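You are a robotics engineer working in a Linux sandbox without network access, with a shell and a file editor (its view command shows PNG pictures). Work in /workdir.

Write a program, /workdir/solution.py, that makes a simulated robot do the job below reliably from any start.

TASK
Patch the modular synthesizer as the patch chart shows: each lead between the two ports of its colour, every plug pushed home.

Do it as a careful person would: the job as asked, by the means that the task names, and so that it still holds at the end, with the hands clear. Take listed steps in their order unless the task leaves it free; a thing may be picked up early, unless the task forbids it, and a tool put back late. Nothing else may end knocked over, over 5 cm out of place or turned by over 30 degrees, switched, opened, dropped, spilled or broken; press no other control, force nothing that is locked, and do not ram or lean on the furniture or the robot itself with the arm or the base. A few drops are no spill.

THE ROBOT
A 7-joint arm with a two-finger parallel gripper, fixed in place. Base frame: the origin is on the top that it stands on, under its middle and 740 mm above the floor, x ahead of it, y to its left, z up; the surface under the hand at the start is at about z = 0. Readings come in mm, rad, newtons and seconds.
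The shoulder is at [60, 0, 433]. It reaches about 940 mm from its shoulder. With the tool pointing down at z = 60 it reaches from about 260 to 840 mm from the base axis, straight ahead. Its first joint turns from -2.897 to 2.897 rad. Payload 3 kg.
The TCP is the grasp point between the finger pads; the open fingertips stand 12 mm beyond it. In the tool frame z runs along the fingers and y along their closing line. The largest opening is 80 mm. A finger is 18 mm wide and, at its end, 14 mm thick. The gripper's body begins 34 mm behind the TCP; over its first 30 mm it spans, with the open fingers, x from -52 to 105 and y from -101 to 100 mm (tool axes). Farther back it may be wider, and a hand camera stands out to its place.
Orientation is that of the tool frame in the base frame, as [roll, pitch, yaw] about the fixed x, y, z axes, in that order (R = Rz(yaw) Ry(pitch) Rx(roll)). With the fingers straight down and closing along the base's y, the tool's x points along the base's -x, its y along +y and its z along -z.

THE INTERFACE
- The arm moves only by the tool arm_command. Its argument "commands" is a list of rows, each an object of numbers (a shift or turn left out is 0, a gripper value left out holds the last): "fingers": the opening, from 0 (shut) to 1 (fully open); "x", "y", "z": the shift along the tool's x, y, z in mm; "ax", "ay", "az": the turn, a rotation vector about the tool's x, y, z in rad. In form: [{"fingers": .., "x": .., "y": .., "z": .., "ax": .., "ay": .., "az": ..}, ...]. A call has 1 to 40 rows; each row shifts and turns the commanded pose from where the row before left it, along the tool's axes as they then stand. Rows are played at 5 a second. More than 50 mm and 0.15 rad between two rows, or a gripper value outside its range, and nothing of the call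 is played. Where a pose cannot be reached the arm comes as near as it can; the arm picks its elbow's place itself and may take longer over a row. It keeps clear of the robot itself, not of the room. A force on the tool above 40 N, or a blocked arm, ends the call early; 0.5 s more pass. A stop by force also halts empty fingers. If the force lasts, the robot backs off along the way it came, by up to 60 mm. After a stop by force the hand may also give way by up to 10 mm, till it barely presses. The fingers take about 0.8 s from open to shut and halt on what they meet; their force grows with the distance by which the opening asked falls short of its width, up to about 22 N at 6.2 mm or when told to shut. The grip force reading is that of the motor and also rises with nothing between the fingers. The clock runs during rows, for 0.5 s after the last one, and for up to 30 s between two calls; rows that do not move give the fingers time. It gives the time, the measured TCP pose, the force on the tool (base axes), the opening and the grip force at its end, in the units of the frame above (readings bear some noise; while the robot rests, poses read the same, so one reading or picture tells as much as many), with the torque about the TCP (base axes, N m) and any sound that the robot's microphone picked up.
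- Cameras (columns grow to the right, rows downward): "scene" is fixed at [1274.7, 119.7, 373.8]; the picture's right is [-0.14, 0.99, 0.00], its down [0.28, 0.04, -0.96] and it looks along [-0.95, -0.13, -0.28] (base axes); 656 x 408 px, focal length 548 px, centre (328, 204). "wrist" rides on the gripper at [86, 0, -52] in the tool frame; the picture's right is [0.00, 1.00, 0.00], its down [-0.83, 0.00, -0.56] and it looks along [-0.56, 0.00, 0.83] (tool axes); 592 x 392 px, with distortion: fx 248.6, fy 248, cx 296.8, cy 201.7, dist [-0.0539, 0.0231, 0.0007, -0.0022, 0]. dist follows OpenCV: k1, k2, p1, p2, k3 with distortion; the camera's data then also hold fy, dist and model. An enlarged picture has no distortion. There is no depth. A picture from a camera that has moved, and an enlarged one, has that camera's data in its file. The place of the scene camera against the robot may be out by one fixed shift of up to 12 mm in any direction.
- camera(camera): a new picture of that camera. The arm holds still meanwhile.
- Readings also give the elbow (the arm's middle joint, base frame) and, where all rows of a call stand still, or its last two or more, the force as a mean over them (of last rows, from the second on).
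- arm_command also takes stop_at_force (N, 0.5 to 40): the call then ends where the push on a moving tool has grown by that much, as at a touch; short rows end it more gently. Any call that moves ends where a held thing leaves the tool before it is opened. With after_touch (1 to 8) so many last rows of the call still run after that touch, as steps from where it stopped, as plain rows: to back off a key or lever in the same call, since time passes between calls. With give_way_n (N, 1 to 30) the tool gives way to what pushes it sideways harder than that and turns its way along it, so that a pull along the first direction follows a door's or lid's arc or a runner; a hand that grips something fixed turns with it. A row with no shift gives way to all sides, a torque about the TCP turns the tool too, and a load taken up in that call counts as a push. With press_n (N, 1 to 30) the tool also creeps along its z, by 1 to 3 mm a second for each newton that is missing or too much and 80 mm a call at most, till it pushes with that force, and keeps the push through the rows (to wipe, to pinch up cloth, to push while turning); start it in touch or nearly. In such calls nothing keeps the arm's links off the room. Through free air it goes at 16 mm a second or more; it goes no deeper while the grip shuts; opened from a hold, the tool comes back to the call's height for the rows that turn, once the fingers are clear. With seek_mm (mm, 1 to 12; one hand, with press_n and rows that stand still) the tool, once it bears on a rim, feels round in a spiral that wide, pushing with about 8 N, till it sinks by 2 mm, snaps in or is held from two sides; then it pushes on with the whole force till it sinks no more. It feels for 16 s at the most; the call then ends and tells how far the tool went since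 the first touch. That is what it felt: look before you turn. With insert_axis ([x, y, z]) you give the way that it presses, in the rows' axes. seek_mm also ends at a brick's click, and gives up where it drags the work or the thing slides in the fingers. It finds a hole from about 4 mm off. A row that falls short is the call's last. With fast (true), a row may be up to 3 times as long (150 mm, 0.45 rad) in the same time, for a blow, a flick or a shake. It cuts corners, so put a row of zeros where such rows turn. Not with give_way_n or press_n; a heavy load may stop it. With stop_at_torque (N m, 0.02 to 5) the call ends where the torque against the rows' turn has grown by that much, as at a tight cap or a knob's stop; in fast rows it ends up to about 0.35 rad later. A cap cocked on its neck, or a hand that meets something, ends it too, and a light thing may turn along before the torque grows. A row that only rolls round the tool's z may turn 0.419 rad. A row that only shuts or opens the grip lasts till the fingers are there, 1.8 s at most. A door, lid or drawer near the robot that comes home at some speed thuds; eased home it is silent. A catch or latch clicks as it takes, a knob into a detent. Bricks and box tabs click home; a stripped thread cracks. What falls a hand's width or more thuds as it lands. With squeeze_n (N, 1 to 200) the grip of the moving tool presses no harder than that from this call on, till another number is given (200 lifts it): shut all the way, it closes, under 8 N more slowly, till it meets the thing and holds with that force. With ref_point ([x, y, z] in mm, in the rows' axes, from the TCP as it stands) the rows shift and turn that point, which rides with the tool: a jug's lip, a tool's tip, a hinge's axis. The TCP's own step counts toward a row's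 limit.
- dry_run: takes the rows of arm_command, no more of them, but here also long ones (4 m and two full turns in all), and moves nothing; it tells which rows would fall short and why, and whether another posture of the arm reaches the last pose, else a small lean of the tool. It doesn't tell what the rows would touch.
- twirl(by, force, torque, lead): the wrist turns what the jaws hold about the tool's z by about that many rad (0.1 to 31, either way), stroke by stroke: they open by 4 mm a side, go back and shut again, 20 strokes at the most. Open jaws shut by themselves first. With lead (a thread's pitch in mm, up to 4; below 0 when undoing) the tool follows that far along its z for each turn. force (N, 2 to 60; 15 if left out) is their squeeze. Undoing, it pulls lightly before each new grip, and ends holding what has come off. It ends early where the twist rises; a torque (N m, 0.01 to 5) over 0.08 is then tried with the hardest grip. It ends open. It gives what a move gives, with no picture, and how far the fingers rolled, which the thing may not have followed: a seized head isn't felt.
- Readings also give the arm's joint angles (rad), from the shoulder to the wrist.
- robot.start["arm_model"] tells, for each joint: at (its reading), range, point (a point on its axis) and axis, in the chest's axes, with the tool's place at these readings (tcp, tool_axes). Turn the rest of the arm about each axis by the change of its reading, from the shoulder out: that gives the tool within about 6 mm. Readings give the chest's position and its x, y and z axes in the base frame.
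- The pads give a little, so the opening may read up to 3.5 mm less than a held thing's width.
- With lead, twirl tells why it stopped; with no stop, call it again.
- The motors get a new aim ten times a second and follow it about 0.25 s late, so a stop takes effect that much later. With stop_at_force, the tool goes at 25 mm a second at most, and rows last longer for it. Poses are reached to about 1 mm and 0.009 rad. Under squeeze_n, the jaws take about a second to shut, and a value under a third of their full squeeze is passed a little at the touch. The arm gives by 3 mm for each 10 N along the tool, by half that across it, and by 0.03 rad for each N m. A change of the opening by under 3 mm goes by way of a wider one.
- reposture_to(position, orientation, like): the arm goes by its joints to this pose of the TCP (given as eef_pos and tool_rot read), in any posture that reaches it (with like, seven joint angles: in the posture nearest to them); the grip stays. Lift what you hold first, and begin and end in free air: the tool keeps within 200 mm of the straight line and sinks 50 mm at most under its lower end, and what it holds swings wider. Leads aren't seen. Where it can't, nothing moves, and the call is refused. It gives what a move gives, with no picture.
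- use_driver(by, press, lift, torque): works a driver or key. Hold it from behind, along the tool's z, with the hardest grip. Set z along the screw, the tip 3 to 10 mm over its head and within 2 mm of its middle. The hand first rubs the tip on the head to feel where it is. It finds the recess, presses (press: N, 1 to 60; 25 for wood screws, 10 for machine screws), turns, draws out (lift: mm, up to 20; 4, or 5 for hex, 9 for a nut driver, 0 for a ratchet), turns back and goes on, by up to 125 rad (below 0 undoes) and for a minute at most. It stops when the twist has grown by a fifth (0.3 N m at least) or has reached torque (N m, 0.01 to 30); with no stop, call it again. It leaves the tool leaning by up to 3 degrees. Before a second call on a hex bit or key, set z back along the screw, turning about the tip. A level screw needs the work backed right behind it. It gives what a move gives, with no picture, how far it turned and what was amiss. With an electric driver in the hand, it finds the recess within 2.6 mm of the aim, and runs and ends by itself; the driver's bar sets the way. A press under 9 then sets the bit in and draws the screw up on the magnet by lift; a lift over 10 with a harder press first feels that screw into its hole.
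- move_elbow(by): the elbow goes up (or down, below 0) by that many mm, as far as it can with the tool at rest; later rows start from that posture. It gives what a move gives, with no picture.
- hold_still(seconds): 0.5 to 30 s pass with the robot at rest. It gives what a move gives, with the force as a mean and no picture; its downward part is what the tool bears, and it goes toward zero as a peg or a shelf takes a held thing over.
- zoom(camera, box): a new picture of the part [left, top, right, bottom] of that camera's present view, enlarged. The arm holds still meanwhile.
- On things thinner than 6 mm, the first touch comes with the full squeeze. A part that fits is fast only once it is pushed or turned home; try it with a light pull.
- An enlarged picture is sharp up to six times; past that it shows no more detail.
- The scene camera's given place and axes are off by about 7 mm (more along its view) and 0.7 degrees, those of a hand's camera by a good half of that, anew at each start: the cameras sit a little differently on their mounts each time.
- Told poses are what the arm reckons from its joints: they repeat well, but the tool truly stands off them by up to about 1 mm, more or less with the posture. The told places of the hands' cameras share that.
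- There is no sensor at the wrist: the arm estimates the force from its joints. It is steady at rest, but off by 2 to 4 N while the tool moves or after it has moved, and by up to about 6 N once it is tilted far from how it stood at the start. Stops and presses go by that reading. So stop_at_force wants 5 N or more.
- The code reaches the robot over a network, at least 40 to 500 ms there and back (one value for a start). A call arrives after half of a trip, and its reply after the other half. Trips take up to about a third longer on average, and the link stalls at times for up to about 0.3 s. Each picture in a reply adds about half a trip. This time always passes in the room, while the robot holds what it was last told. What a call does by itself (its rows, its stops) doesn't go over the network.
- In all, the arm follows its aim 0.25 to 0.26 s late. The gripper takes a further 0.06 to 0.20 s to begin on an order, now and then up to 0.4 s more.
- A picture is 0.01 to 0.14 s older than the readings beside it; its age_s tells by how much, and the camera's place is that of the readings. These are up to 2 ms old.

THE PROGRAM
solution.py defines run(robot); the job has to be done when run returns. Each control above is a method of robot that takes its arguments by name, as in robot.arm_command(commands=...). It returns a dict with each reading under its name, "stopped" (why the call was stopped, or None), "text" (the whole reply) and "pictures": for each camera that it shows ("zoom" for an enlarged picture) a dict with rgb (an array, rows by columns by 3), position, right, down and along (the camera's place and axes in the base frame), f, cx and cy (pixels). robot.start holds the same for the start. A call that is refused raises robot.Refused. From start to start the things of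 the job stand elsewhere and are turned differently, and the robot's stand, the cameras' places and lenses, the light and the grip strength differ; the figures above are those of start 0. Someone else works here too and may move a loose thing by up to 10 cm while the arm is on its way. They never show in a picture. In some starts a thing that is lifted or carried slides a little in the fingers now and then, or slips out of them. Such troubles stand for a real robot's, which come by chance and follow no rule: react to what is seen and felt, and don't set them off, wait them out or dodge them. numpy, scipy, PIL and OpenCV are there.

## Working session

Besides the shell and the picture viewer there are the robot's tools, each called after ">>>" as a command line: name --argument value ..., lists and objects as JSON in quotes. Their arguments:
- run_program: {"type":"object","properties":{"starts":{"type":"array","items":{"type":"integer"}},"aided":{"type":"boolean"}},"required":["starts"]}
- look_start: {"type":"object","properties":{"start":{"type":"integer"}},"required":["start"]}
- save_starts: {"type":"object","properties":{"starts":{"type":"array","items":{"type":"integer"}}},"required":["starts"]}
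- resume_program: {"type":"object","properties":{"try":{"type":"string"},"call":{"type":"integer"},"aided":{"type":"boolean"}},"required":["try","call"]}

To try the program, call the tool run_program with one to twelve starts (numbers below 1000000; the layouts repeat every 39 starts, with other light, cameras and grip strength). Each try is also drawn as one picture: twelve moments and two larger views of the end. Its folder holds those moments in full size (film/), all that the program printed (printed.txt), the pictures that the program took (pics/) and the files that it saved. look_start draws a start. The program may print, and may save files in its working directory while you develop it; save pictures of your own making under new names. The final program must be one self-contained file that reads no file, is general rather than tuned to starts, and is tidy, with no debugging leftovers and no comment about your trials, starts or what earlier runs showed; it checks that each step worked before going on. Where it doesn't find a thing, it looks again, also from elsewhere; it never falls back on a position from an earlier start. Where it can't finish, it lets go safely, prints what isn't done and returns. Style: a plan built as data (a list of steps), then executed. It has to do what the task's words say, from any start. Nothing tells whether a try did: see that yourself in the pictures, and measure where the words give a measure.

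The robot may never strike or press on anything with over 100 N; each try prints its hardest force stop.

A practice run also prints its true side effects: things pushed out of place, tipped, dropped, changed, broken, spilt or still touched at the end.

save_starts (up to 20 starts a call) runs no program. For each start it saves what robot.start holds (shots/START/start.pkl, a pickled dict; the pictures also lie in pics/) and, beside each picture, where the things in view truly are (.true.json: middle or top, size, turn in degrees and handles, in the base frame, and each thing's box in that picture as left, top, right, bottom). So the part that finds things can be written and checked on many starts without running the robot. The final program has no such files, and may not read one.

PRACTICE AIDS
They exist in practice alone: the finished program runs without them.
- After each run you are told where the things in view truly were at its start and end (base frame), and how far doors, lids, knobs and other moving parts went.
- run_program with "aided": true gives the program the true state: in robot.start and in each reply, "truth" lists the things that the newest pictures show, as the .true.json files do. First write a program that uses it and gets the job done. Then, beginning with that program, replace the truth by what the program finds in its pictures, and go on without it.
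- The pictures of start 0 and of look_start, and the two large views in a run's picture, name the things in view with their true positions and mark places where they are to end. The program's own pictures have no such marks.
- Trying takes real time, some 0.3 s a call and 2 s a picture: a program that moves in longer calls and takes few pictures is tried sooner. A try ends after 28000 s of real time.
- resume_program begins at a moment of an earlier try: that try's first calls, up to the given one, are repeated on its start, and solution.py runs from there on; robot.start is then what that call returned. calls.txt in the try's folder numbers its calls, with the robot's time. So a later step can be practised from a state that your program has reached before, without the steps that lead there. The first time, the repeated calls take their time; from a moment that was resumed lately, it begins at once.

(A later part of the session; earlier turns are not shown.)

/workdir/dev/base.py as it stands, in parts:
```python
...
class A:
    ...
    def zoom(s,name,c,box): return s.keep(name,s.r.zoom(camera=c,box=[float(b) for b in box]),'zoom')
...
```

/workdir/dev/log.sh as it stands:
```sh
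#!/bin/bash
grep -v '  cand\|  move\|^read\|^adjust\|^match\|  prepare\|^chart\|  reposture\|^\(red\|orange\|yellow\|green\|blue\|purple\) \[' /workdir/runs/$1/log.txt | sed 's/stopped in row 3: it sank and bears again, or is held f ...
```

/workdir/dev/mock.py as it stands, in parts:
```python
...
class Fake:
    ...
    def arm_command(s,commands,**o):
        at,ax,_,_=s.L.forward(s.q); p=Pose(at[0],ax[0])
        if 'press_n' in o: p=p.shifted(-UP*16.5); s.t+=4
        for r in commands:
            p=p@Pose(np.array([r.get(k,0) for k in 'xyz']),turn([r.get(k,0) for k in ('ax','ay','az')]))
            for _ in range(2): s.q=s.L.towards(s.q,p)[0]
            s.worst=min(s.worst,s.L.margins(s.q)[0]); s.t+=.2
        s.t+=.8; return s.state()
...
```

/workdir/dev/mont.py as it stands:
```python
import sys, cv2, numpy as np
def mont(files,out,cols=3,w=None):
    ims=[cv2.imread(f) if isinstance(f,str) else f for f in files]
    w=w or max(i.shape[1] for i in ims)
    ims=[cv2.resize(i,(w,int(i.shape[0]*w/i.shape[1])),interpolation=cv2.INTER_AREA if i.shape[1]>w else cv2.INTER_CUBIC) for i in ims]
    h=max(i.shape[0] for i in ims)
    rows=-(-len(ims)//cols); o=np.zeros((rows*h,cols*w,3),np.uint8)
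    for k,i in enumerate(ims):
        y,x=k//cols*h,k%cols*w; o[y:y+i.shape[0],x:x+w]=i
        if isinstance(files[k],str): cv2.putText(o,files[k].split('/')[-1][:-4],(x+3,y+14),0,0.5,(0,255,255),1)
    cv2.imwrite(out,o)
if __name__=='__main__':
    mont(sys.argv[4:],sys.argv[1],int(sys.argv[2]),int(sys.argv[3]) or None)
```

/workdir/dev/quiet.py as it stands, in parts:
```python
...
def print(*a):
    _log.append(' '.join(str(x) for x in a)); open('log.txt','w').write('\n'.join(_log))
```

```bash
cd /workdir; dev/log.sh 016_start6 220; echo ==========; dev/log.sh 016_start10 220; ls runs/016_start6 runs/016_start10
```

```text
STEP survey 0.0 call 0
 [132.  49. 220. 270.  23. 267.]]
 [131.  49. 219. 270.  22. 268.]]
 [132.  48. 219. 270.  24. 269.]]
STEP plug_in orange 4B 26.2 call 23
route none 0
SETBACK no way was found to grip the plug and bring it to its jack
[1setback] STEP plug_in orange 4B 44.7 call 33
route slant 43 lean 140 cost 6.2 grip 2.0 n 79 via [  67. -241.  167.] 0.0
pick orange [198.59 -73.71 -41.07] [ 0.  1. -0.] refit [ 0.19 -0.09  0.36] [1.   0.93 1.   1.  ] held [ 4.92  0.   21.94]
[2grip] grip 9.6 [-0.28  0.4   0.22]
  refused [ 0.85 -0.39 -0.07  2.73 -0.55  1.49 -0.51] [ 0.62 -0.46  0.04  2.77  0.02  0.84 -3.35]
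  refused [ 0.85 -0.39 -0.07  2.73 -0.55  1.49 -0.51] [ 0.34 -0.49  0.33  2.76  0.21  0.85 -3.49]
  refused [ 0.85 -0.39 -0.07  2.73 -0.55  1.49 -0.51] [-1.17  1.36  1.95  2.65 -1.14  1.56 -2.46]
  refused [ 0.85 -0.39 -0.07  2.73 -0.55  1.49 -0.51] [-1.55  0.76  2.19  2.72 -0.71  1.05 -2.79]
TROUBLE the way ahead is out of reach
[3setback] SETBACK the way ahead is out of reach
[4setback] STEP plug_in orange 4B 76.3 call 60
route slant 36 lean 40 cost 5.3 grip 4.0 n 102 via [ -42. -169.  168.] 0.0
pick orange [199.49 -72.76 -40.77] [ 0.21  0.98 -0.04] refit [ 0.11 -0.13  0.16] [1. 1. 1. 1.] held [ 3.09  0.   22.86]
[5grip] grip 9.9 [0.15 0.01 0.66]
held [-0.1  -0.72  0.  ] 0.573 0.562
press 15  SANK [': [-0.1, -0.3, -8.1]', 'heard: snap']
seek [ 0.03 -0.9  15.85] [ 0.75 -0.58 -2.25] True
[6in] [7done] STEP plug_in purple 5B 120.1 call 88
route slant 43 lean 40 cost 7.5 grip 1.7 n 141 via [ -43. -169.  167.] 0.0
pick purple [-65.66 -73.92 -40.85] [-0.    1.   -0.02] refit [-0.06  0.06 -0.01] [1. 1. 1. 1.] held [ 4.92  0.   21.94]
[8grip] grip 9.6 [ 0.04 -0.61  0.32]
held [-0.82 -0.43 -0.48] 3.274 0.543
press 15  SANK [': [0.3, -0.3, -5.3]', 'heard: snap']
seek [ 0.25  0.08 16.92] [ 0.15 -0.17  0.97] True
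[9in] [10done] STEP plug_in purple 3B 168.8 call 116
route none 56
SETBACK no way was found to grip the plug and bring it to its jack
[11setback] STEP plug_in purple 3B 182.4 call 126
route none 56
SETBACK no way was found to grip the plug and bring it to its jack
[12setback] STEP plug_in purple 3B 193.1 call 136
route slant -72 lean -180 cost 8.1 grip 3.5 n 65 via [ 67. -92.  88.] -12.0
pick purple [ 158.09 -113.48  -40.75] [-0.32 -0.74 -0.59] refit [-0.02 -0.02  0.38] [0.92 0.75 0.68 0.73] held [-15.58   0.    14.52]
[13grip] grip 10.1 [-0.33  0.01  0.19]
held [-1.    1.16 -0.32] 12.953 0.499
TROUBLE the purple plug has slid too far in the fingers
[14setback] SETBACK the purple plug has slid too far in the fingers
[15setback] real time 398.0
==========
STEP survey 0.0 call 0
 [128.  51. 216. 273.  29. 273.]]
 [129.  57. 216. 273.  32. 272.]]
 [129.  56. 216. 273.  31. 272.]]
STEP plug_in orange 4B 32.2 call 23
route slant 43 lean 40 cost 5.8 grip 2.3 n 85 via [ -43. -169.  167.] 0.0
pick orange [241.92 -74.86 -41.94] [-0.  1. -0.] refit [-0.19  0.13  0.3 ] [1.   0.68 1.   1.  ] held [ 4.92  0.   21.94]
[1grip] grip 9.4 [ 0.23 -0.7   0.48]
held [ 2.05  0.84 -0.92] 0.696 0.62
press 15  SANK [': [0.0, 0.0, -5.8]', 'heard: snap']
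seek [-0.72  0.36 16.08] [-0.42  0.29 -0.75] True
[2in] [3done] STEP plug_in purple 5B 90.1 call 51
route slant 40 lean -120 cost 5.8 grip 2.6 n 125 via [   0. -246.  168.] 0.0
pick purple [-66.18 -73.8  -41.94] [ 0.    1.   -0.03] refit [-0.1  -0.19  0.37] [0.93 1.   1.   1.  ] held [ 4.15  0.   22.38]
[4grip] grip 9.4 [ 0.16 -0.17 -0.09]
held [ 1.02 -0.55 -0.68] 0.716 0.526
press 15  SANK [': [0.0, 0.2, -9.6]']
seek [-0.32 -0.1  16.47] [-0.54  0.7   4.41] False
press 24 {} None []
TROUBLE a pose is out of reach
[5setback] SETBACK a pose is out of reach
[6setback] STEP plug_in purple 5B 170.1 call 86
route slant 36 lean -120 cost 5.7 grip 2.4 n 155 via [   0. -245.  168.] 0.0
pick purple [-68.8  -84.32 -42.07] [ 0.58  0.75 -0.31] refit [-0.08  0.04  0.1 ] [1.   1.   0.93 1.  ] held [ 3.09  0.   22.86]
[7grip] grip 9.8 [-0.06 -0.18  0.43]
held [ 0.82 -0.43 -0.86] 0.982 0.553
press 15  SANK [': [-0.3, -0.6, -9.4]']
seek [ 0.05  0.95 16.5 ] [-0.3   0.75  3.98] False
press 24 {} None []
TROUBLE a pose is out of reach
[8setback] SETBACK a pose is out of reach
[9setback] STEP plug_in purple 5B 246.5 call 121
route slant 43 lean -140 cost 6.0 grip 1.9 n 104 via [ -67. -241.  167.] 0.0
pick purple [ -14.55 -134.94  -41.04] [ 0.71  0.71 -0.  ] refit [ 0.03  0.18 -0.11] [1. 1. 1. 1.] held [ 4.92  0.   21.94]
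[10grip] grip 10.1 [-0.29  0.22 -0.06]
held [ 1.44 -0.64 -0.8 ] 1.719 0.634
press 15  SANK [': [0.4, -0.2, -8.8]']
seek [ 0.54 -0.19 16.01] [0.61 0.29 4.32] False
press 24 {} None []
TROUBLE a pose is out of reach
[11setback] SETBACK a pose is out of reach
[12setback] real time 601.673
runs/016_start10:
calls.txt
film
film.png
log.txt
pics
printed.txt
s01_grip.png
s02_in.png
s03_done.png
s04_grip.png
s05_setback.png
s06_setback.png
s07_grip.png
s08_setback.png
s09_setback.png
s10_grip.png
s11_setback.png
s12_setback.png
solution.py
start.pkl
state0000.pkl
state0023.pkl
state0051.pkl
state0086.pkl
state0121.pkl

runs/016_start6:
calls.txt
film
film.png
log.txt
pics
printed.txt
s01_setback.png
s02_grip.png
s03_setback.png
s04_setback.png
s05_grip.png
s06_in.png
s07_done.png
s08_grip.png
s09_in.png
s10_done.png
s11_setback.png
s12_setback.png
s13_grip.png
s14_setback.png
s15_setback.png
solution.py
start.pkl
state0000.pkl
state0023.pkl
state0033.pkl
state0060.pkl
state0088.pkl
state0116.pkl
state0126.pkl
state0136.pkl
```

```bash
cd /workdir; python3 dev/mont.py /tmp/m1.png 3 640 runs/016_start6/s0[1679]*.png runs/016_start6/s1[0345]*.png; python3 dev/mont.py /tmp/m2.png 3 640 runs/016_start10/s0[1-9]*.png; sed -n '/STEP plug_in purple 5B 90/,/STEP plug_in purple 5B 170/p' runs/016_start10/log.txt | grep -v cand | cut -c1-200
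```

```text
STEP plug_in purple 5B 90.1 call 51
  prepare 7.391 2.065 24.248
  reposture [-0.25 -0.01  0.05  2.33  0.68  1.07  0.96] [ 0.41  0.01 -0.42 -0.01 -0.    0.01 -0.  ] None [-0.05  0.22  0.  ]
  move [543.  -8. 166.] 5 miss 1.5 0.005 F 2 [ 0.11  0.42 -0.27  2.29  1.03  0.85  0.57] dq 0.02
  move [458. -73. 201.] 3 miss 0.4 0.007 F 4 [ 0.04  0.2  -0.39  2.52  0.88  0.88  0.5 ] dq 0.01
  move [373.  -8. 166.] 3 miss 1.2 0.006 F 1 [ 0.1   0.11 -0.3   2.8   1.09  0.7   0.36] dq 0.01
  move [379. -11. 350.] 5 miss 0.7 0.005 F 2 [-0.02 -0.51 -0.3   2.81  0.5   1.05  1.  ] dq 0.01
route slant 40 lean -120 cost 5.8 grip 2.6 n 125 via [   0. -246.  168.] 0.0
  prepare 0.929 1.079 4.396
  move [435.  17. 350.] 2 miss 1.3 0.008 F 3 [ 0.12 -0.26 -0.39  2.64  0.78  1.15  0.83] dq 0.02
  move [435. -11.  91.] 6 miss 1.5 0.006 F 2 [ 0.04  0.58 -0.32  2.43  1.28  1.05  0.13] dq 0.03
pick purple [-66.18 -73.8  -41.94] [ 0.    1.   -0.03] refit [-0.1  -0.19  0.37] [0.93 1.   1.   1.  ] held [ 4.15  0.   22.38]
  move [435.  12.  40.] 3 miss 0.3 0.004 F 2 [ 0.05  0.73 -0.26  2.36  1.41  1.03  0.05] dq 0.01
  move [435.  17.  27.] 2 miss 0.4 0.006 F 3 [ 0.05  0.77 -0.24  2.33  1.43  1.03  0.03] dq 0.01
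snap 4 grip
grip 9.4 [ 0.16 -0.17 -0.09]
  move [435.  17. 350.] 12 miss 1.1 0.005 F 3 [ 0.08 -0.26 -0.37  2.64  0.79  1.16  0.83] dq 0.04
  prepare inf 1.856 14.975
  reposture [ 0.02  0.21 -0.23  2.01  0.07  0.92 -2.86] [-0.06  0.    0.06 -0.01 -0.03  0.    0.02] None [ 0.02  0.39 -0.1 ]
  move [ 639. -116.  225.] 6 miss 1.6 0.007 F 2 [-0.17  0.82 -0.12  1.36  0.24  1.65 -2.98] dq 0.01
  move [648. 124. 116.] 19 miss 0.8 0.007 F 2 [ 0.07  0.98  0.02  1.39  0.37  1.39 -2.7 ] dq 0.01
held [ 1.02 -0.55 -0.68] 0.716 0.526
  move [649. 124. 102.] 2 miss 0.8 0.006 F 2 [ 0.07  1.01  0.03  1.37  0.37  1.38 -2.72] dq 0.01
  move [649. 124.  94.] 2 miss 0.3 0.005 F 1 [ 0.07  1.03  0.03  1.36  0.37  1.38 -2.71] dq 0.01
press 15 {'seek_mm': 4.5} stopped in row 3: it sank and bears again, or is held from two sides; the commanded pose is now the measured one ['the tool went since the first touch: [0.0, 0.2, -9.6]']
seek [-0.32 -0.1  16.47] [-0.54  0.7   4.41] False
press 24 {} None []
  move [648. 124.  81.] 1 miss 8.7 0.003 F 2 [ 0.07  1.06  0.04  1.35  0.36  1.34 -2.72] dq 0.02
TROUBLE a pose is out of reach
snap 5 setback
  move [ 639. -116.  350.] 26 miss 2.3 0.005 F 3 [-0.06  0.21 -0.14  2.01  0.03  0.92 -2.83] dq 0.03
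  prepare inf 0.804 15.724
  reposture [-0.48 -0.25  0.18  2.63  0.89  1.26  0.75] [ 0.04  0.01 -0.04 -0.   -0.01 -0.    0.  ] None [-0.08 -0.08  0.3 ]
  move [435.  17.  31.] 18 miss 0.6 0.007 F 2 [-0.44  0.74  0.2   2.37  1.21  0.72  0.12] dq 0.02
SETBACK a pose is out of reach
snap 6 setback
  move [435. -16.  61.] 3 miss 0.2 0.000 F 4 [-0.46  0.65  0.15  2.4   1.11  0.8   0.17] dq 0.00
  move [435.  17. 350.] 12 miss 1.0 0.006 F 2 [-0.33 -0.44  0.39  2.72  0.22  0.85  1.46] dq 0.01
STEP plug_in purple 5B 170.1 call 86
```

View /tmp/m1.png

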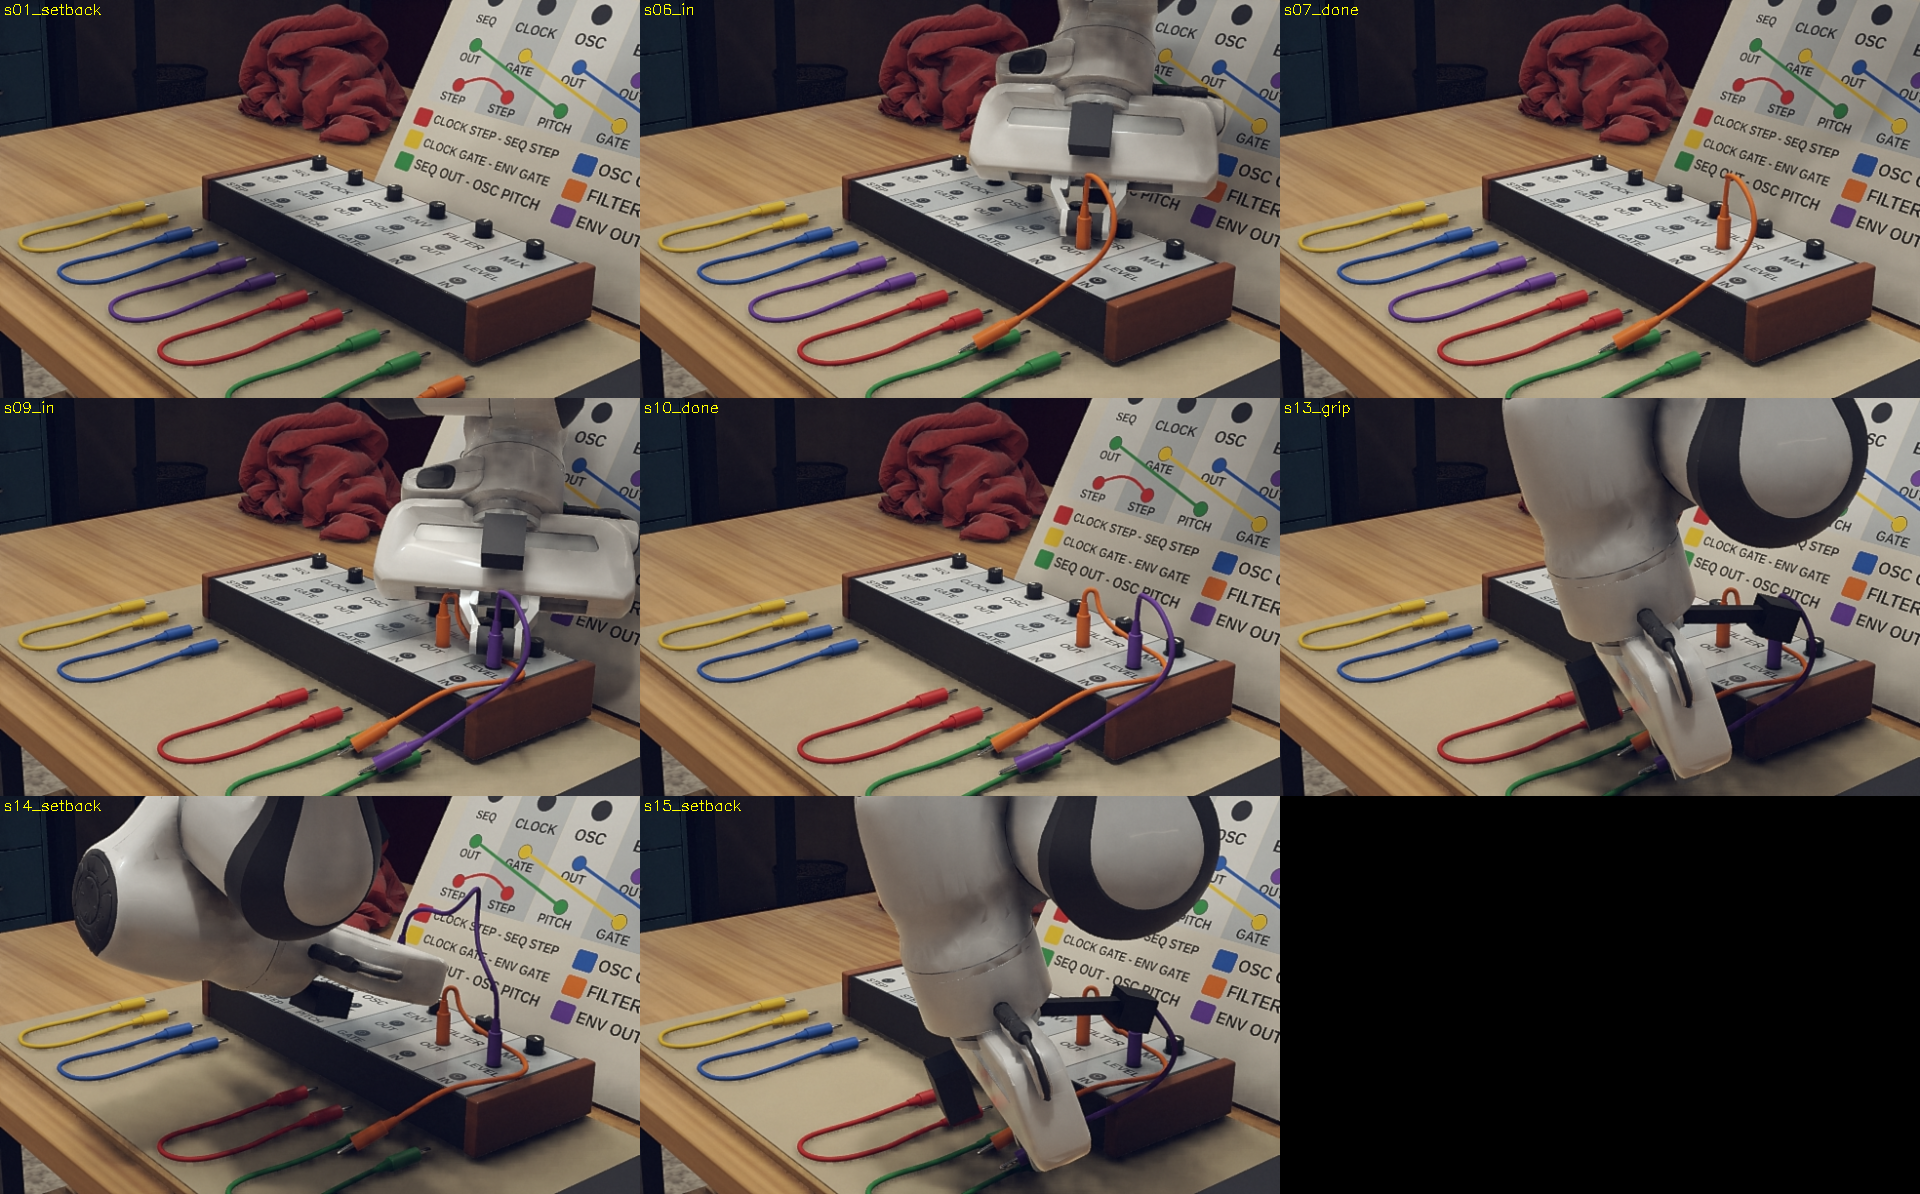

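View /tmp/m2.png

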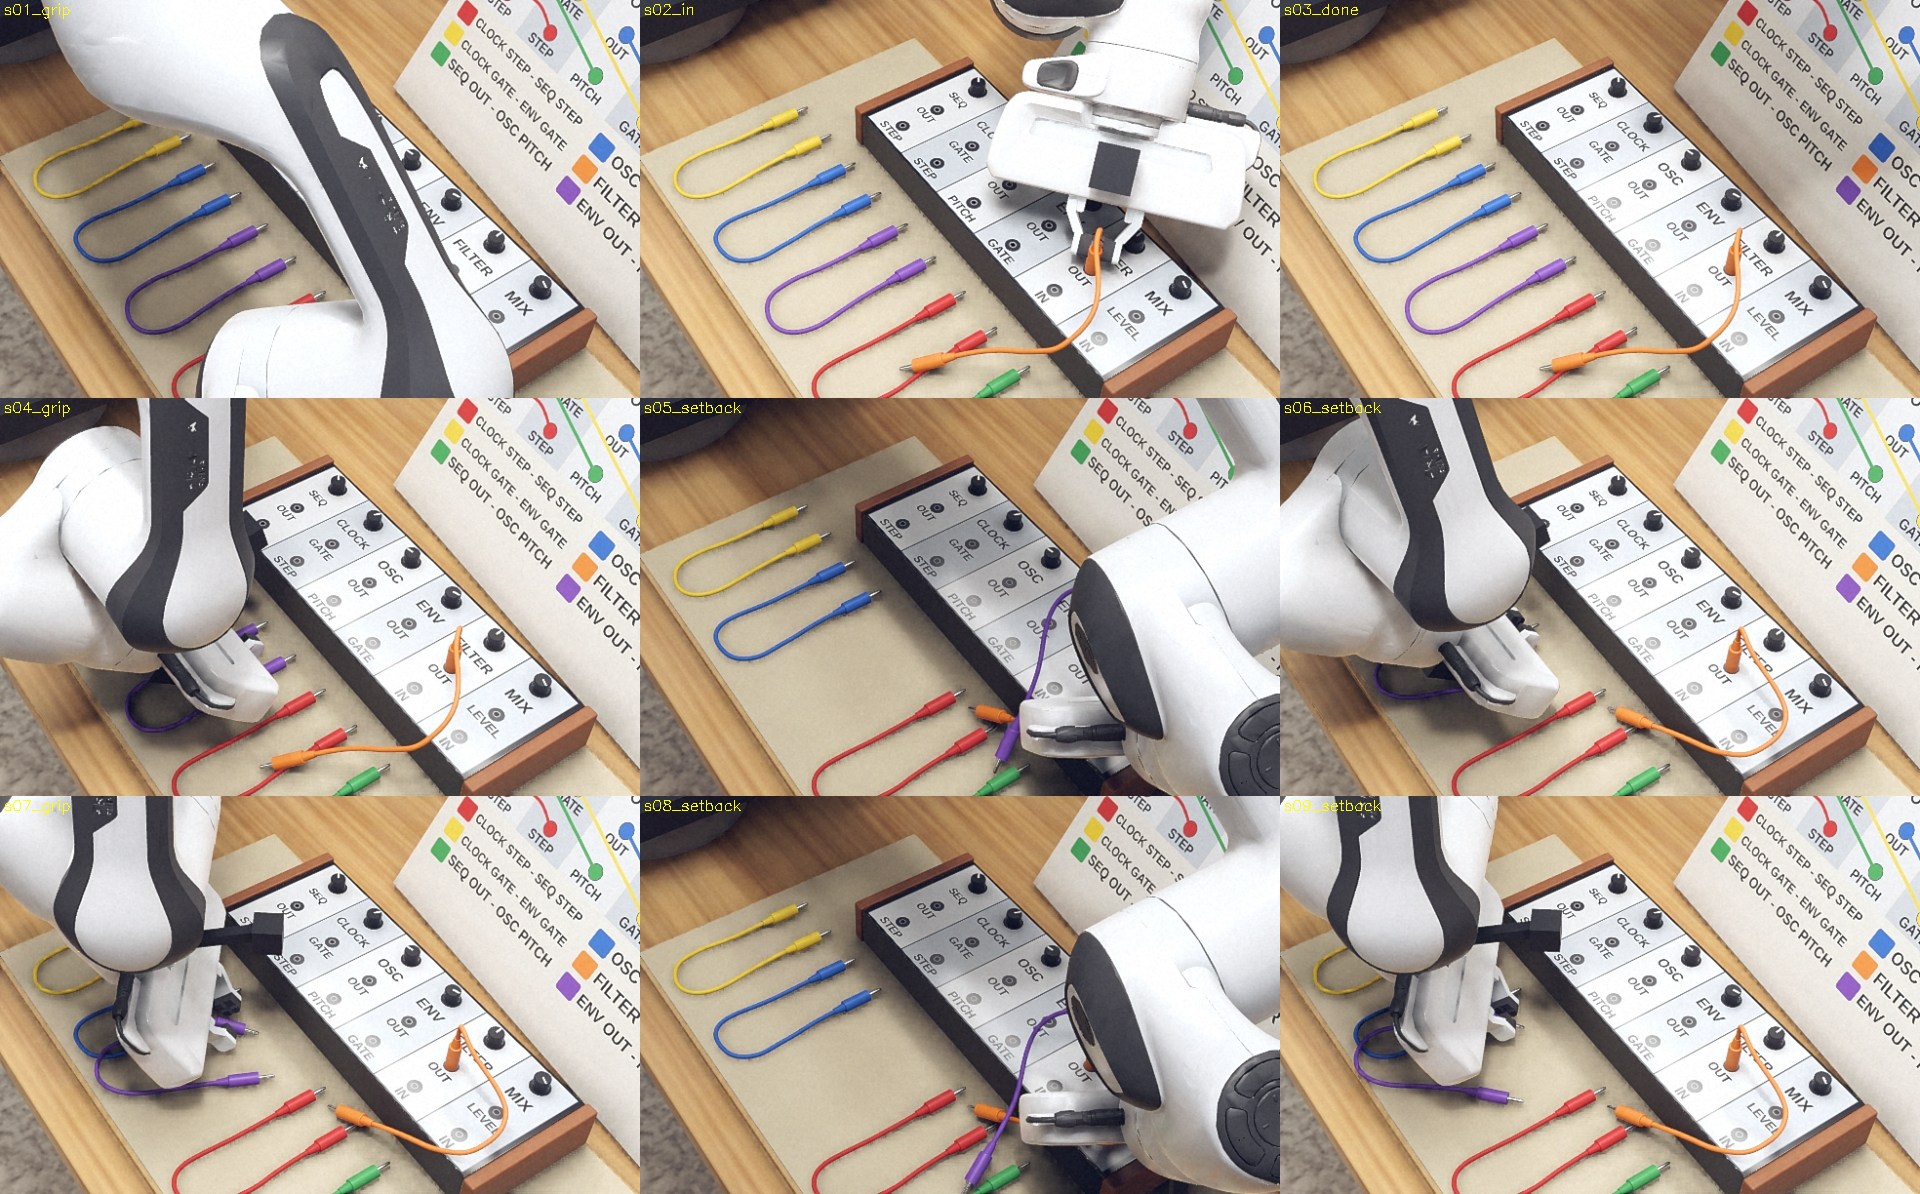

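```bash
cd /workdir; dev/log.sh 016_start13 200 | grep -v '^press\|^held' ; head -90 runs/016_start10/calls.txt | tail -22 | cut -c1-200
```

```text
STEP survey 0.0 call 0
 [132.  50. 218. 273.  26. 269.]]
 [131.  50. 218. 273.  25. 270.]]
 [131.  50. 218. 273.  27. 271.]]
STEP plug_in orange 4B 34.5 call 23
route slant 43 lean -40 cost 7.0 grip 4.3 n 53 via [   7. -154.  167.] 34.0
pick orange [198.18 -73.73 -41.3 ] [-0.    1.    0.01] refit [-0.05  0.05 -0.06] [1. 1. 1. 1.] held [ 4.92  0.   21.94]
[1grip] grip 9.7 [ 0.16 -0.21  0.1 ]
seek [-0.06  0.88 16.33] [-0.47  0.2  -1.37] True
[2in] [3done] STEP plug_in purple 5B 96.3 call 51
route slant 43 lean -40 cost 7.3 grip 1.9 n 128 via [ -32. -162.  167.] 69.0
pick purple [-66.   -73.96 -40.8 ] [-0.  1. -0.] refit [ 0.07 -0.05  0.13] [1. 1. 1. 1.] held [ 4.92  0.   21.94]
[4grip] grip 9.5 [-0.01  0.02  0.3 ]
seek [ 0.55  0.54 15.72] [ 0.12  0.99 -1.18] True
[5in] [6done] STEP plug_in purple 3B 155.7 call 79
route slant -54 lean -170 cost 4.0 grip 2.6 n 256 via [  61. -102.   89.] 6.0
pick purple [ 146.14 -138.92  -39.02] [ 0.43 -0.72 -0.54] refit [ 0.45 -0.27  0.19] [1. 1. 1. 1.] held [-12.41   0.    16.43]
[7grip] grip 9.7 [-0.38 -0.17  0.37]
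seek [-0.5   0.68 16.31] [ 0.78 -3.35 11.91] False
seek [ 0.06 -0.09 16.37] [ 0.21 -0.62 -0.29] True
[8in] [9done] STEP plug_in orange 5F 256.4 call 125
route slant -62 lean 170 cost 5.4 grip 3.4 n 115 via [-39. -61.  88.] 28.0
pick orange [ 79.83 -90.76 -38.66] [ 0.62 -0.6  -0.51] refit [ 0.07  0.14 -0.06] [1. 1. 1. 1.] held [-13.47   0.    16.02]
[10grip] grip 9.5 [-0.21 -0.15  0.36]
seek [ 0.04 -0.19 15.84] [-0.03  0.54 -0.17] True
[11in] [12done] STEP plug_in blue 2B 304.6 call 150
route slant 43 lean 140 cost 6.6 grip 2.1 n 92 via [  67. -241.  167.] 0.0
pick blue [-109.99  -74.08  -40.96] [-0.    1.    0.01] refit [-0.04 -0.03 -0.05] [1. 1. 1. 1.] held [ 4.92  0.   21.94]
[13grip] grip 9.5 [0.42 0.06 0.13]
  refused [ 1.15  0.19 -0.14  2.04  0.04  0.91 -1.38] [-0.4   0.33  1.76  2.36 -0.44  0.9  -3.15]
seek [-0.35  0.05 16.93] [ 1.61  2.68 -1.22] True
[14in] [15done] STEP plug_in blue 4F 362.4 call 179
route slant -62 lean -170 cost 3.0 grip 2.2 n 318 via [ -5. -67.  89.] 2.0
pick blue [  67.6 -105.5  -32.3] [ 0.18 -0.73 -0.66] refit [ 0.3  -0.17 -0.33] [1. 1. 1. 1.] held [-15.01   0.    14.57]
[16grip] grip 10.0 [-0.38 -0.25  0.51]
seek [-0.3  -0.32 16.96] [-0.1   2.23 -0.1 ] True
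[17in] [18done] STEP plug_in yellow 1B 413.5 call 204
route slant 43 lean 40 cost 4.8 grip 2.0 n 64 via [ -43. -169.  167.] 0.0
pick yellow [-198.06  -74.31  -41.72] [-0.    1.   -0.02] refit [-0.02 -0.05  0.61] [0.93 1.   1.   1.  ] held [ 4.92  0.   21.94]
[19grip] grip 9.2 [-0.11 -0.68 -0.62]
seek [ 0.57  0.57 16.2 ] [ 0.34  0.01 -1.46] True
[20in] [21done] STEP plug_in yellow 3F 466.3 call 232
route slant 48 lean 150 cost 2.8 grip 0.3 n 107 via [-76. -77.  88.] 0.0
pick yellow [-101.35 -133.53  -38.82] [-0.53 -0.68 -0.5 ] refit [-0.1   0.   -0.18] [1. 1. 1. 1.] held [10.36  0.   17.32]
[22grip] grip 10.0 [-0.94 -0.3   0.87]
seek [-0.49  0.11 16.12] [0.88 1.75 2.04] False
[23in] [24done] STEP plug_in green 0B 518.2 call 258
route slant 43 lean 20 cost 3.7 grip 2.0 n 75 via [ -23. -158.  167.] 0.0
pick green [110.03 -73.22 -40.89] [0.01 1.   0.01] refit [-0.03 -0.03 -0.05] [1. 1. 1. 1.] held [ 4.92  0.   21.94]
[25grip] grip 9.5 [-0.4   0.3  -0.24]
seek [-0.28  0.2  15.82] [ 0.13  0.34 -1.27] True
[26in] [27done] STEP plug_in green 2F 574.0 call 286
route slant -62 lean -180 cost 3.7 grip 2.2 n 411 via [-37. -82.  89.] -9.0
pick green [-105.16 -138.82  -39.25] [-0.28 -0.84 -0.46] refit [-0.09 -0.13 -0.55] [1. 1. 1. 1.] held [-15.01   0.    14.57]
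[28grip] grip 0.0 [0.69 0.7  1.82]
SETBACK the fingers missed the green plug's barrel
[29setback] STEP plug_in green 2F 610.1 call 305
route slant -62 lean -180 cost 3.7 grip 2.2 n 237 via [-37. -80.  89.] -8.0
pick green [-103.5  -135.64  -39.75] [-0.24 -0.88 -0.41] refit [ 0.03 -0.02 -0.25] [1. 1. 1. 1.] held [-15.01   0.    14.57]
[30grip] grip 8.4 [ 0.61 -0.07 -0.15]
seek [ 0.39  0.34 16.85] [-1.28  1.92  7.35] False
regrip 2.88 False
seek [ 1.   -0.14 16.35] [ 1.42 -4.67 -6.72] False
TROUBLE the green plug slipped out of the fingers
[31setback] SETBACK the green plug slipped out of the fingers
[32setback] STEP plug_in green 2F 685.7 call 347
route slant 36 lean 120 cost 14.0 grip 3.9 n 101 via [-34. -10.  89.] -71.0
pick green [-18.77  10.16   4.6 ] [ 0.51  0.8  -0.32] refit [-0.21  0.29  0.43] [1.   1.   1.   0.79] held [ 3.59  0.   22.18]
[33grip] grip 9.5 [-0.42  0.55  0.17]
seek [ 0.52 -0.42 16.19] [-0.08  0.74 -1.37] True
[34in] [35done] STEP plug_in red 0F 736.2 call 372
route slant 40 lean 140 cost 8.7 grip 2.6 n 177 via [  67. -241.  168.] 0.0
pick red [ 21.89 -74.09 -41.11] [-0.    1.   -0.02] refit [-0.02 -0.09  0.12] [1. 1. 1. 1.] held [ 4.15  0.   22.38]
[36grip] grip 9.5 [-0.48  0.63  0.39]
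seek [ 0.31 -0.76 15.89] [ 0.78  1.   -1.2 ] True
[37in] SETBACK a pose is out of reach
[38setback] STEP plug_in red 0F 798.1 call 402
route slant 43 lean 140 cost 16.0 grip 3.5 n 166 via [  67. -241.  167.] 0.0
pick red [ -70.68 -118.2   -39.59] [-0.29 -0.85 -0.44] refit [-0.14  0.15 -0.01] [1. 1. 1. 1.] held [ 4.92  0.   21.94]
[39grip] grip 0.0 [-0.27  0.56  0.48]
SETBACK the fingers missed the red plug's barrel
[40setback] STEP plug_in red 0F 837.5 call 421
route none 0
SETBACK no way was found to grip the plug and bring it to its jack
[41setback] real time 1429.518
69 127.7 s arm_command
70 132.5 s arm_command
71 132.9 s zoom
72 134.7 s arm_command
73 135.9 s arm_command
74 140.5 s arm_command
75 141.9 s arm_command
76 144.2 s arm_command
77 145.3 s arm_command
78 145.7 s zoom
79 147.1 s arm_command
80 153.2 s arm_command
81 159.3 s reposture_to
82 163.7 s arm_command
83 164.1 s zoom
84 165.4 s arm_command
85 166.9 s arm_command
86 170.1 s arm_command
87 172.0 s arm_command
88 173.8 s arm_command
89 174.2 s camera
90 175.9 s arm_command
```

```bash
cd /workdir; python3 dev/mont.py /tmp/m1.png 3 640 runs/016_start13/s2[789]*.png runs/016_start13/s3[012]*.png runs/016_start13/s3[789]*.png
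```

```text
(no output)
```

View /tmp/m1.png

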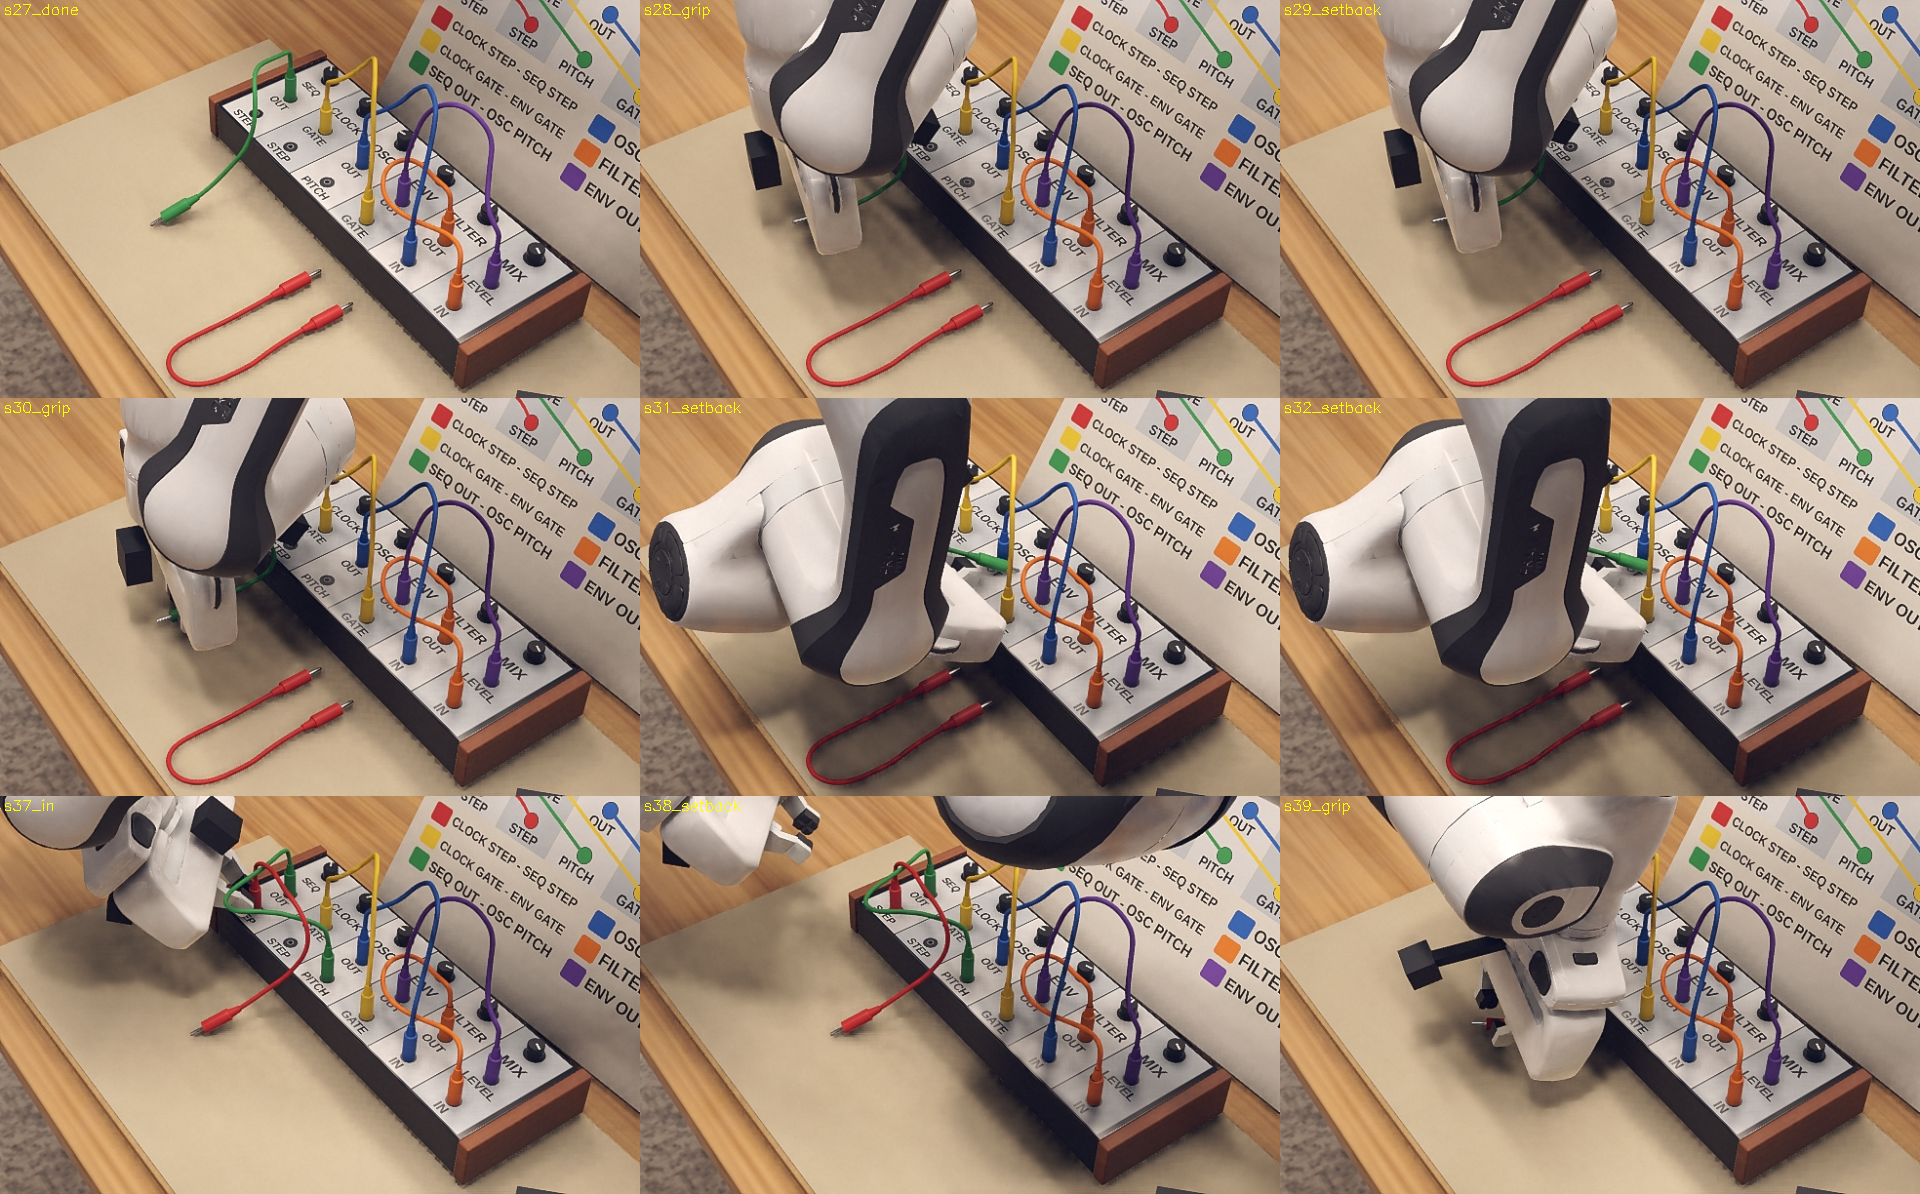

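```bash
cd /workdir
sed -n 70,77p runs/016_start10/calls.txt; cat > solution.py <<'E'
import numpy as np, cv2
from scipy.spatial.transform import Rotation
def run(robot):
    s = robot.start
    print("start", s["eef_pos"], s["ft_force"], s["gripper_width"], s["gripper_force"], s["wrist_torque"])
    R = Rotation.from_euler("xyz", s["tool_rot"]).as_matrix()
    ax = [float(v) for v in -R[2]]
    def z(n):
        im = robot.zoom(camera="wrist", box=[206, 60, 388, 180])["pictures"]["zoom"]["rgb"]
        cv2.imwrite("z%s.png" % n, im[:, :, ::-1])
    z("0")
    for f in (18, 24, 24, 30, 30):
        s = robot.arm_command(commands=[{}] * 5, press_n=f, insert_axis=ax)
        print(f, s["eef_pos"], s["tool_rot"], s["ft_force"], s["gripper_width"], s["wrist_torque"], [l for l in s["text"].split("\n") if "heard" in l], s["stopped"])
        z(f)
    print(s["text"])
E
```

```text
70 132.5 s arm_command
71 132.9 s zoom
72 134.7 s arm_command
73 135.9 s arm_command
74 140.5 s arm_command
75 141.9 s arm_command
76 144.2 s arm_command
77 145.3 s arm_command
```

>>> resume_program --try "016_start10" --call 74

```text
start 10: the program ran to its end; ended at 153 s after 11 calls; force stops 0; side effects: wj synth case is still touched; wj purple lead a is still touched; wj orange lead is still touched; picture: runs/017_start10/film.png
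truly, at the start (base frame, mm): red patch lead middle [544.0, -55.0, 14.0]; red plug middle [522.0, 26.0, 17.0], turned 0.0 degrees; red plug middle [566.0, 26.0, 17.0], turned 0.0 degrees; yellow patch lead middle [280.0, -54.0, 14.0]; yellow plug middle [258.0, 26.0, 17.0], turned 0.0 degrees; yellow plug middle [302.0, 26.0, 17.0], turned 0.0 degrees; green patch lead middle [632.0, -55.0, 14.0]; green plug middle [610.0, 26.0, 17.0], turned 0.0 degrees; green plug middle [654.0, 26.0, 17.0], turned 0.0 degrees; blue patch lead middle [368.0, -55.0, 14.0]; blue plug middle [346.0, 26.0, 17.0], turned 0.0 degrees; blue plug middle [390.0, 26.0, 17.0], turned 0.0 degrees; orange patch lead middle [720.0, -55.0, 14.0]; orange plug middle [698.0, 26.0, 17.0], turned 0.0 degrees; orange plug middle [742.0, 25.0, 17.0], turned 0.0 degrees; purple patch lead middle [456.0, -55.0, 14.0]
truly, at the end (base frame, mm): red patch lead middle [544.0, -55.0, 14.0]; red plug middle [523.0, 26.0, 16.0], turned 0.0 degrees; red plug middle [567.0, 26.0, 16.0], turned 0.0 degrees; yellow patch lead middle [280.0, -54.0, 14.0]; yellow plug middle [259.0, 26.0, 16.0], turned 0.0 degrees; yellow plug middle [303.0, 26.0, 17.0], turned 0.0 degrees; green patch lead middle [632.0, -55.0, 14.0]; green plug middle [611.0, 26.0, 16.0], turned 0.0 degrees; green plug middle [655.0, 26.0, 17.0], turned 0.0 degrees; blue patch lead middle [368.0, -54.0, 14.0]; blue plug middle [347.0, 26.0, 16.0], turned 0.0 degrees; blue plug middle [391.0, 26.0, 17.0], turned 0.0 degrees; orange patch lead middle [620.0, 104.0, 69.0]; orange plug middle [558.0, 49.0, 24.0], turned 105.0 degrees; purple patch lead middle [582.0, 115.0, 102.0]; purple plug middle [639.0, 129.0, 71.0], turned -118.0 degrees
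start [648.8, 124.0, 82.0] [-0.7, 2.0, 3.8] 9.4 29.5 [-0.3, -0.03, 0.19]
18 [649.9, 123.7, 81.5] [-3.133, 0.742, -0.528] [-5.1, -1.1, 18.1] 9.4 [-0.21, 0.29, 0.2] [] None
24 [650.7, 123.3, 80.0] [-3.129, 0.738, -0.525] [-3.4, -2.3, 22.1] 9.4 [-0.09, 0.11, 0.17] [] None
24 [650.8, 123.3, 80.0] [-3.129, 0.74, -0.524] [-3.8, -2.1, 24.1] 9.4 [-0.1, 0.18, 0.17] [] None
30 [651.1, 122.9, 73.8] [-3.131, 0.744, -0.525] [-6.2, -3.7, 23.3] 9.1 [-0.1, 0.15, 0.09] [] None
30 [651.2, 122.8, 72.4] [-3.131, 0.744, -0.525] [-6.3, -5.1, 29.1] 9.4 [-0.16, 0.12, 0.16] [] None
clock: 152.1
eef_pos: [651.2, 122.8, 72.4]
tool_rot: [-3.131, 0.744, -0.525]
ft_force: [-6.3, -5.1, 29.1]
mean force: [-6.67, -4.79, 28.69]
wrist_torque: [-0.16, 0.12, 0.16]
gripper_width: 9.4
gripper_force: 28.8
joint angles: [0.045, 1.108, 0.047, 1.276, 0.368, 1.407, -2.716]
elbow: [379.0, 18.0, 500.0]
joints allow a turn about the tool's z of: [5.061, -1.396]
chest position: [-0.3, -0.1, 432.8]
chest axes: [[1.0, 0.0, 0.0006], [0.0, 1.0, 0.0001], [-0.0006, -0.0001, 1.0]]
```

```bash
cd /workdir; ls runs/017_start10 runs/017_start10/film; python3 dev/mont.py /tmp/m1.png 2 800 runs/017_start10/z0.png runs/017_start10/z18.png runs/017_start10/z24.png runs/017_start10/z30.png
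```

```text
runs/017_start10:
calls.txt
film
film.png
pics
printed.txt
solution.py
z0.png
z18.png
z24.png
z30.png

runs/017_start10/film:
00_0s.png
01_12s.png
02_24s.png
03_41s.png
04_54s.png
05_66s.png
06_84s.png
07_96s.png
08_109s.png
09_125s.png
10_140s.png
11_153s.png
```

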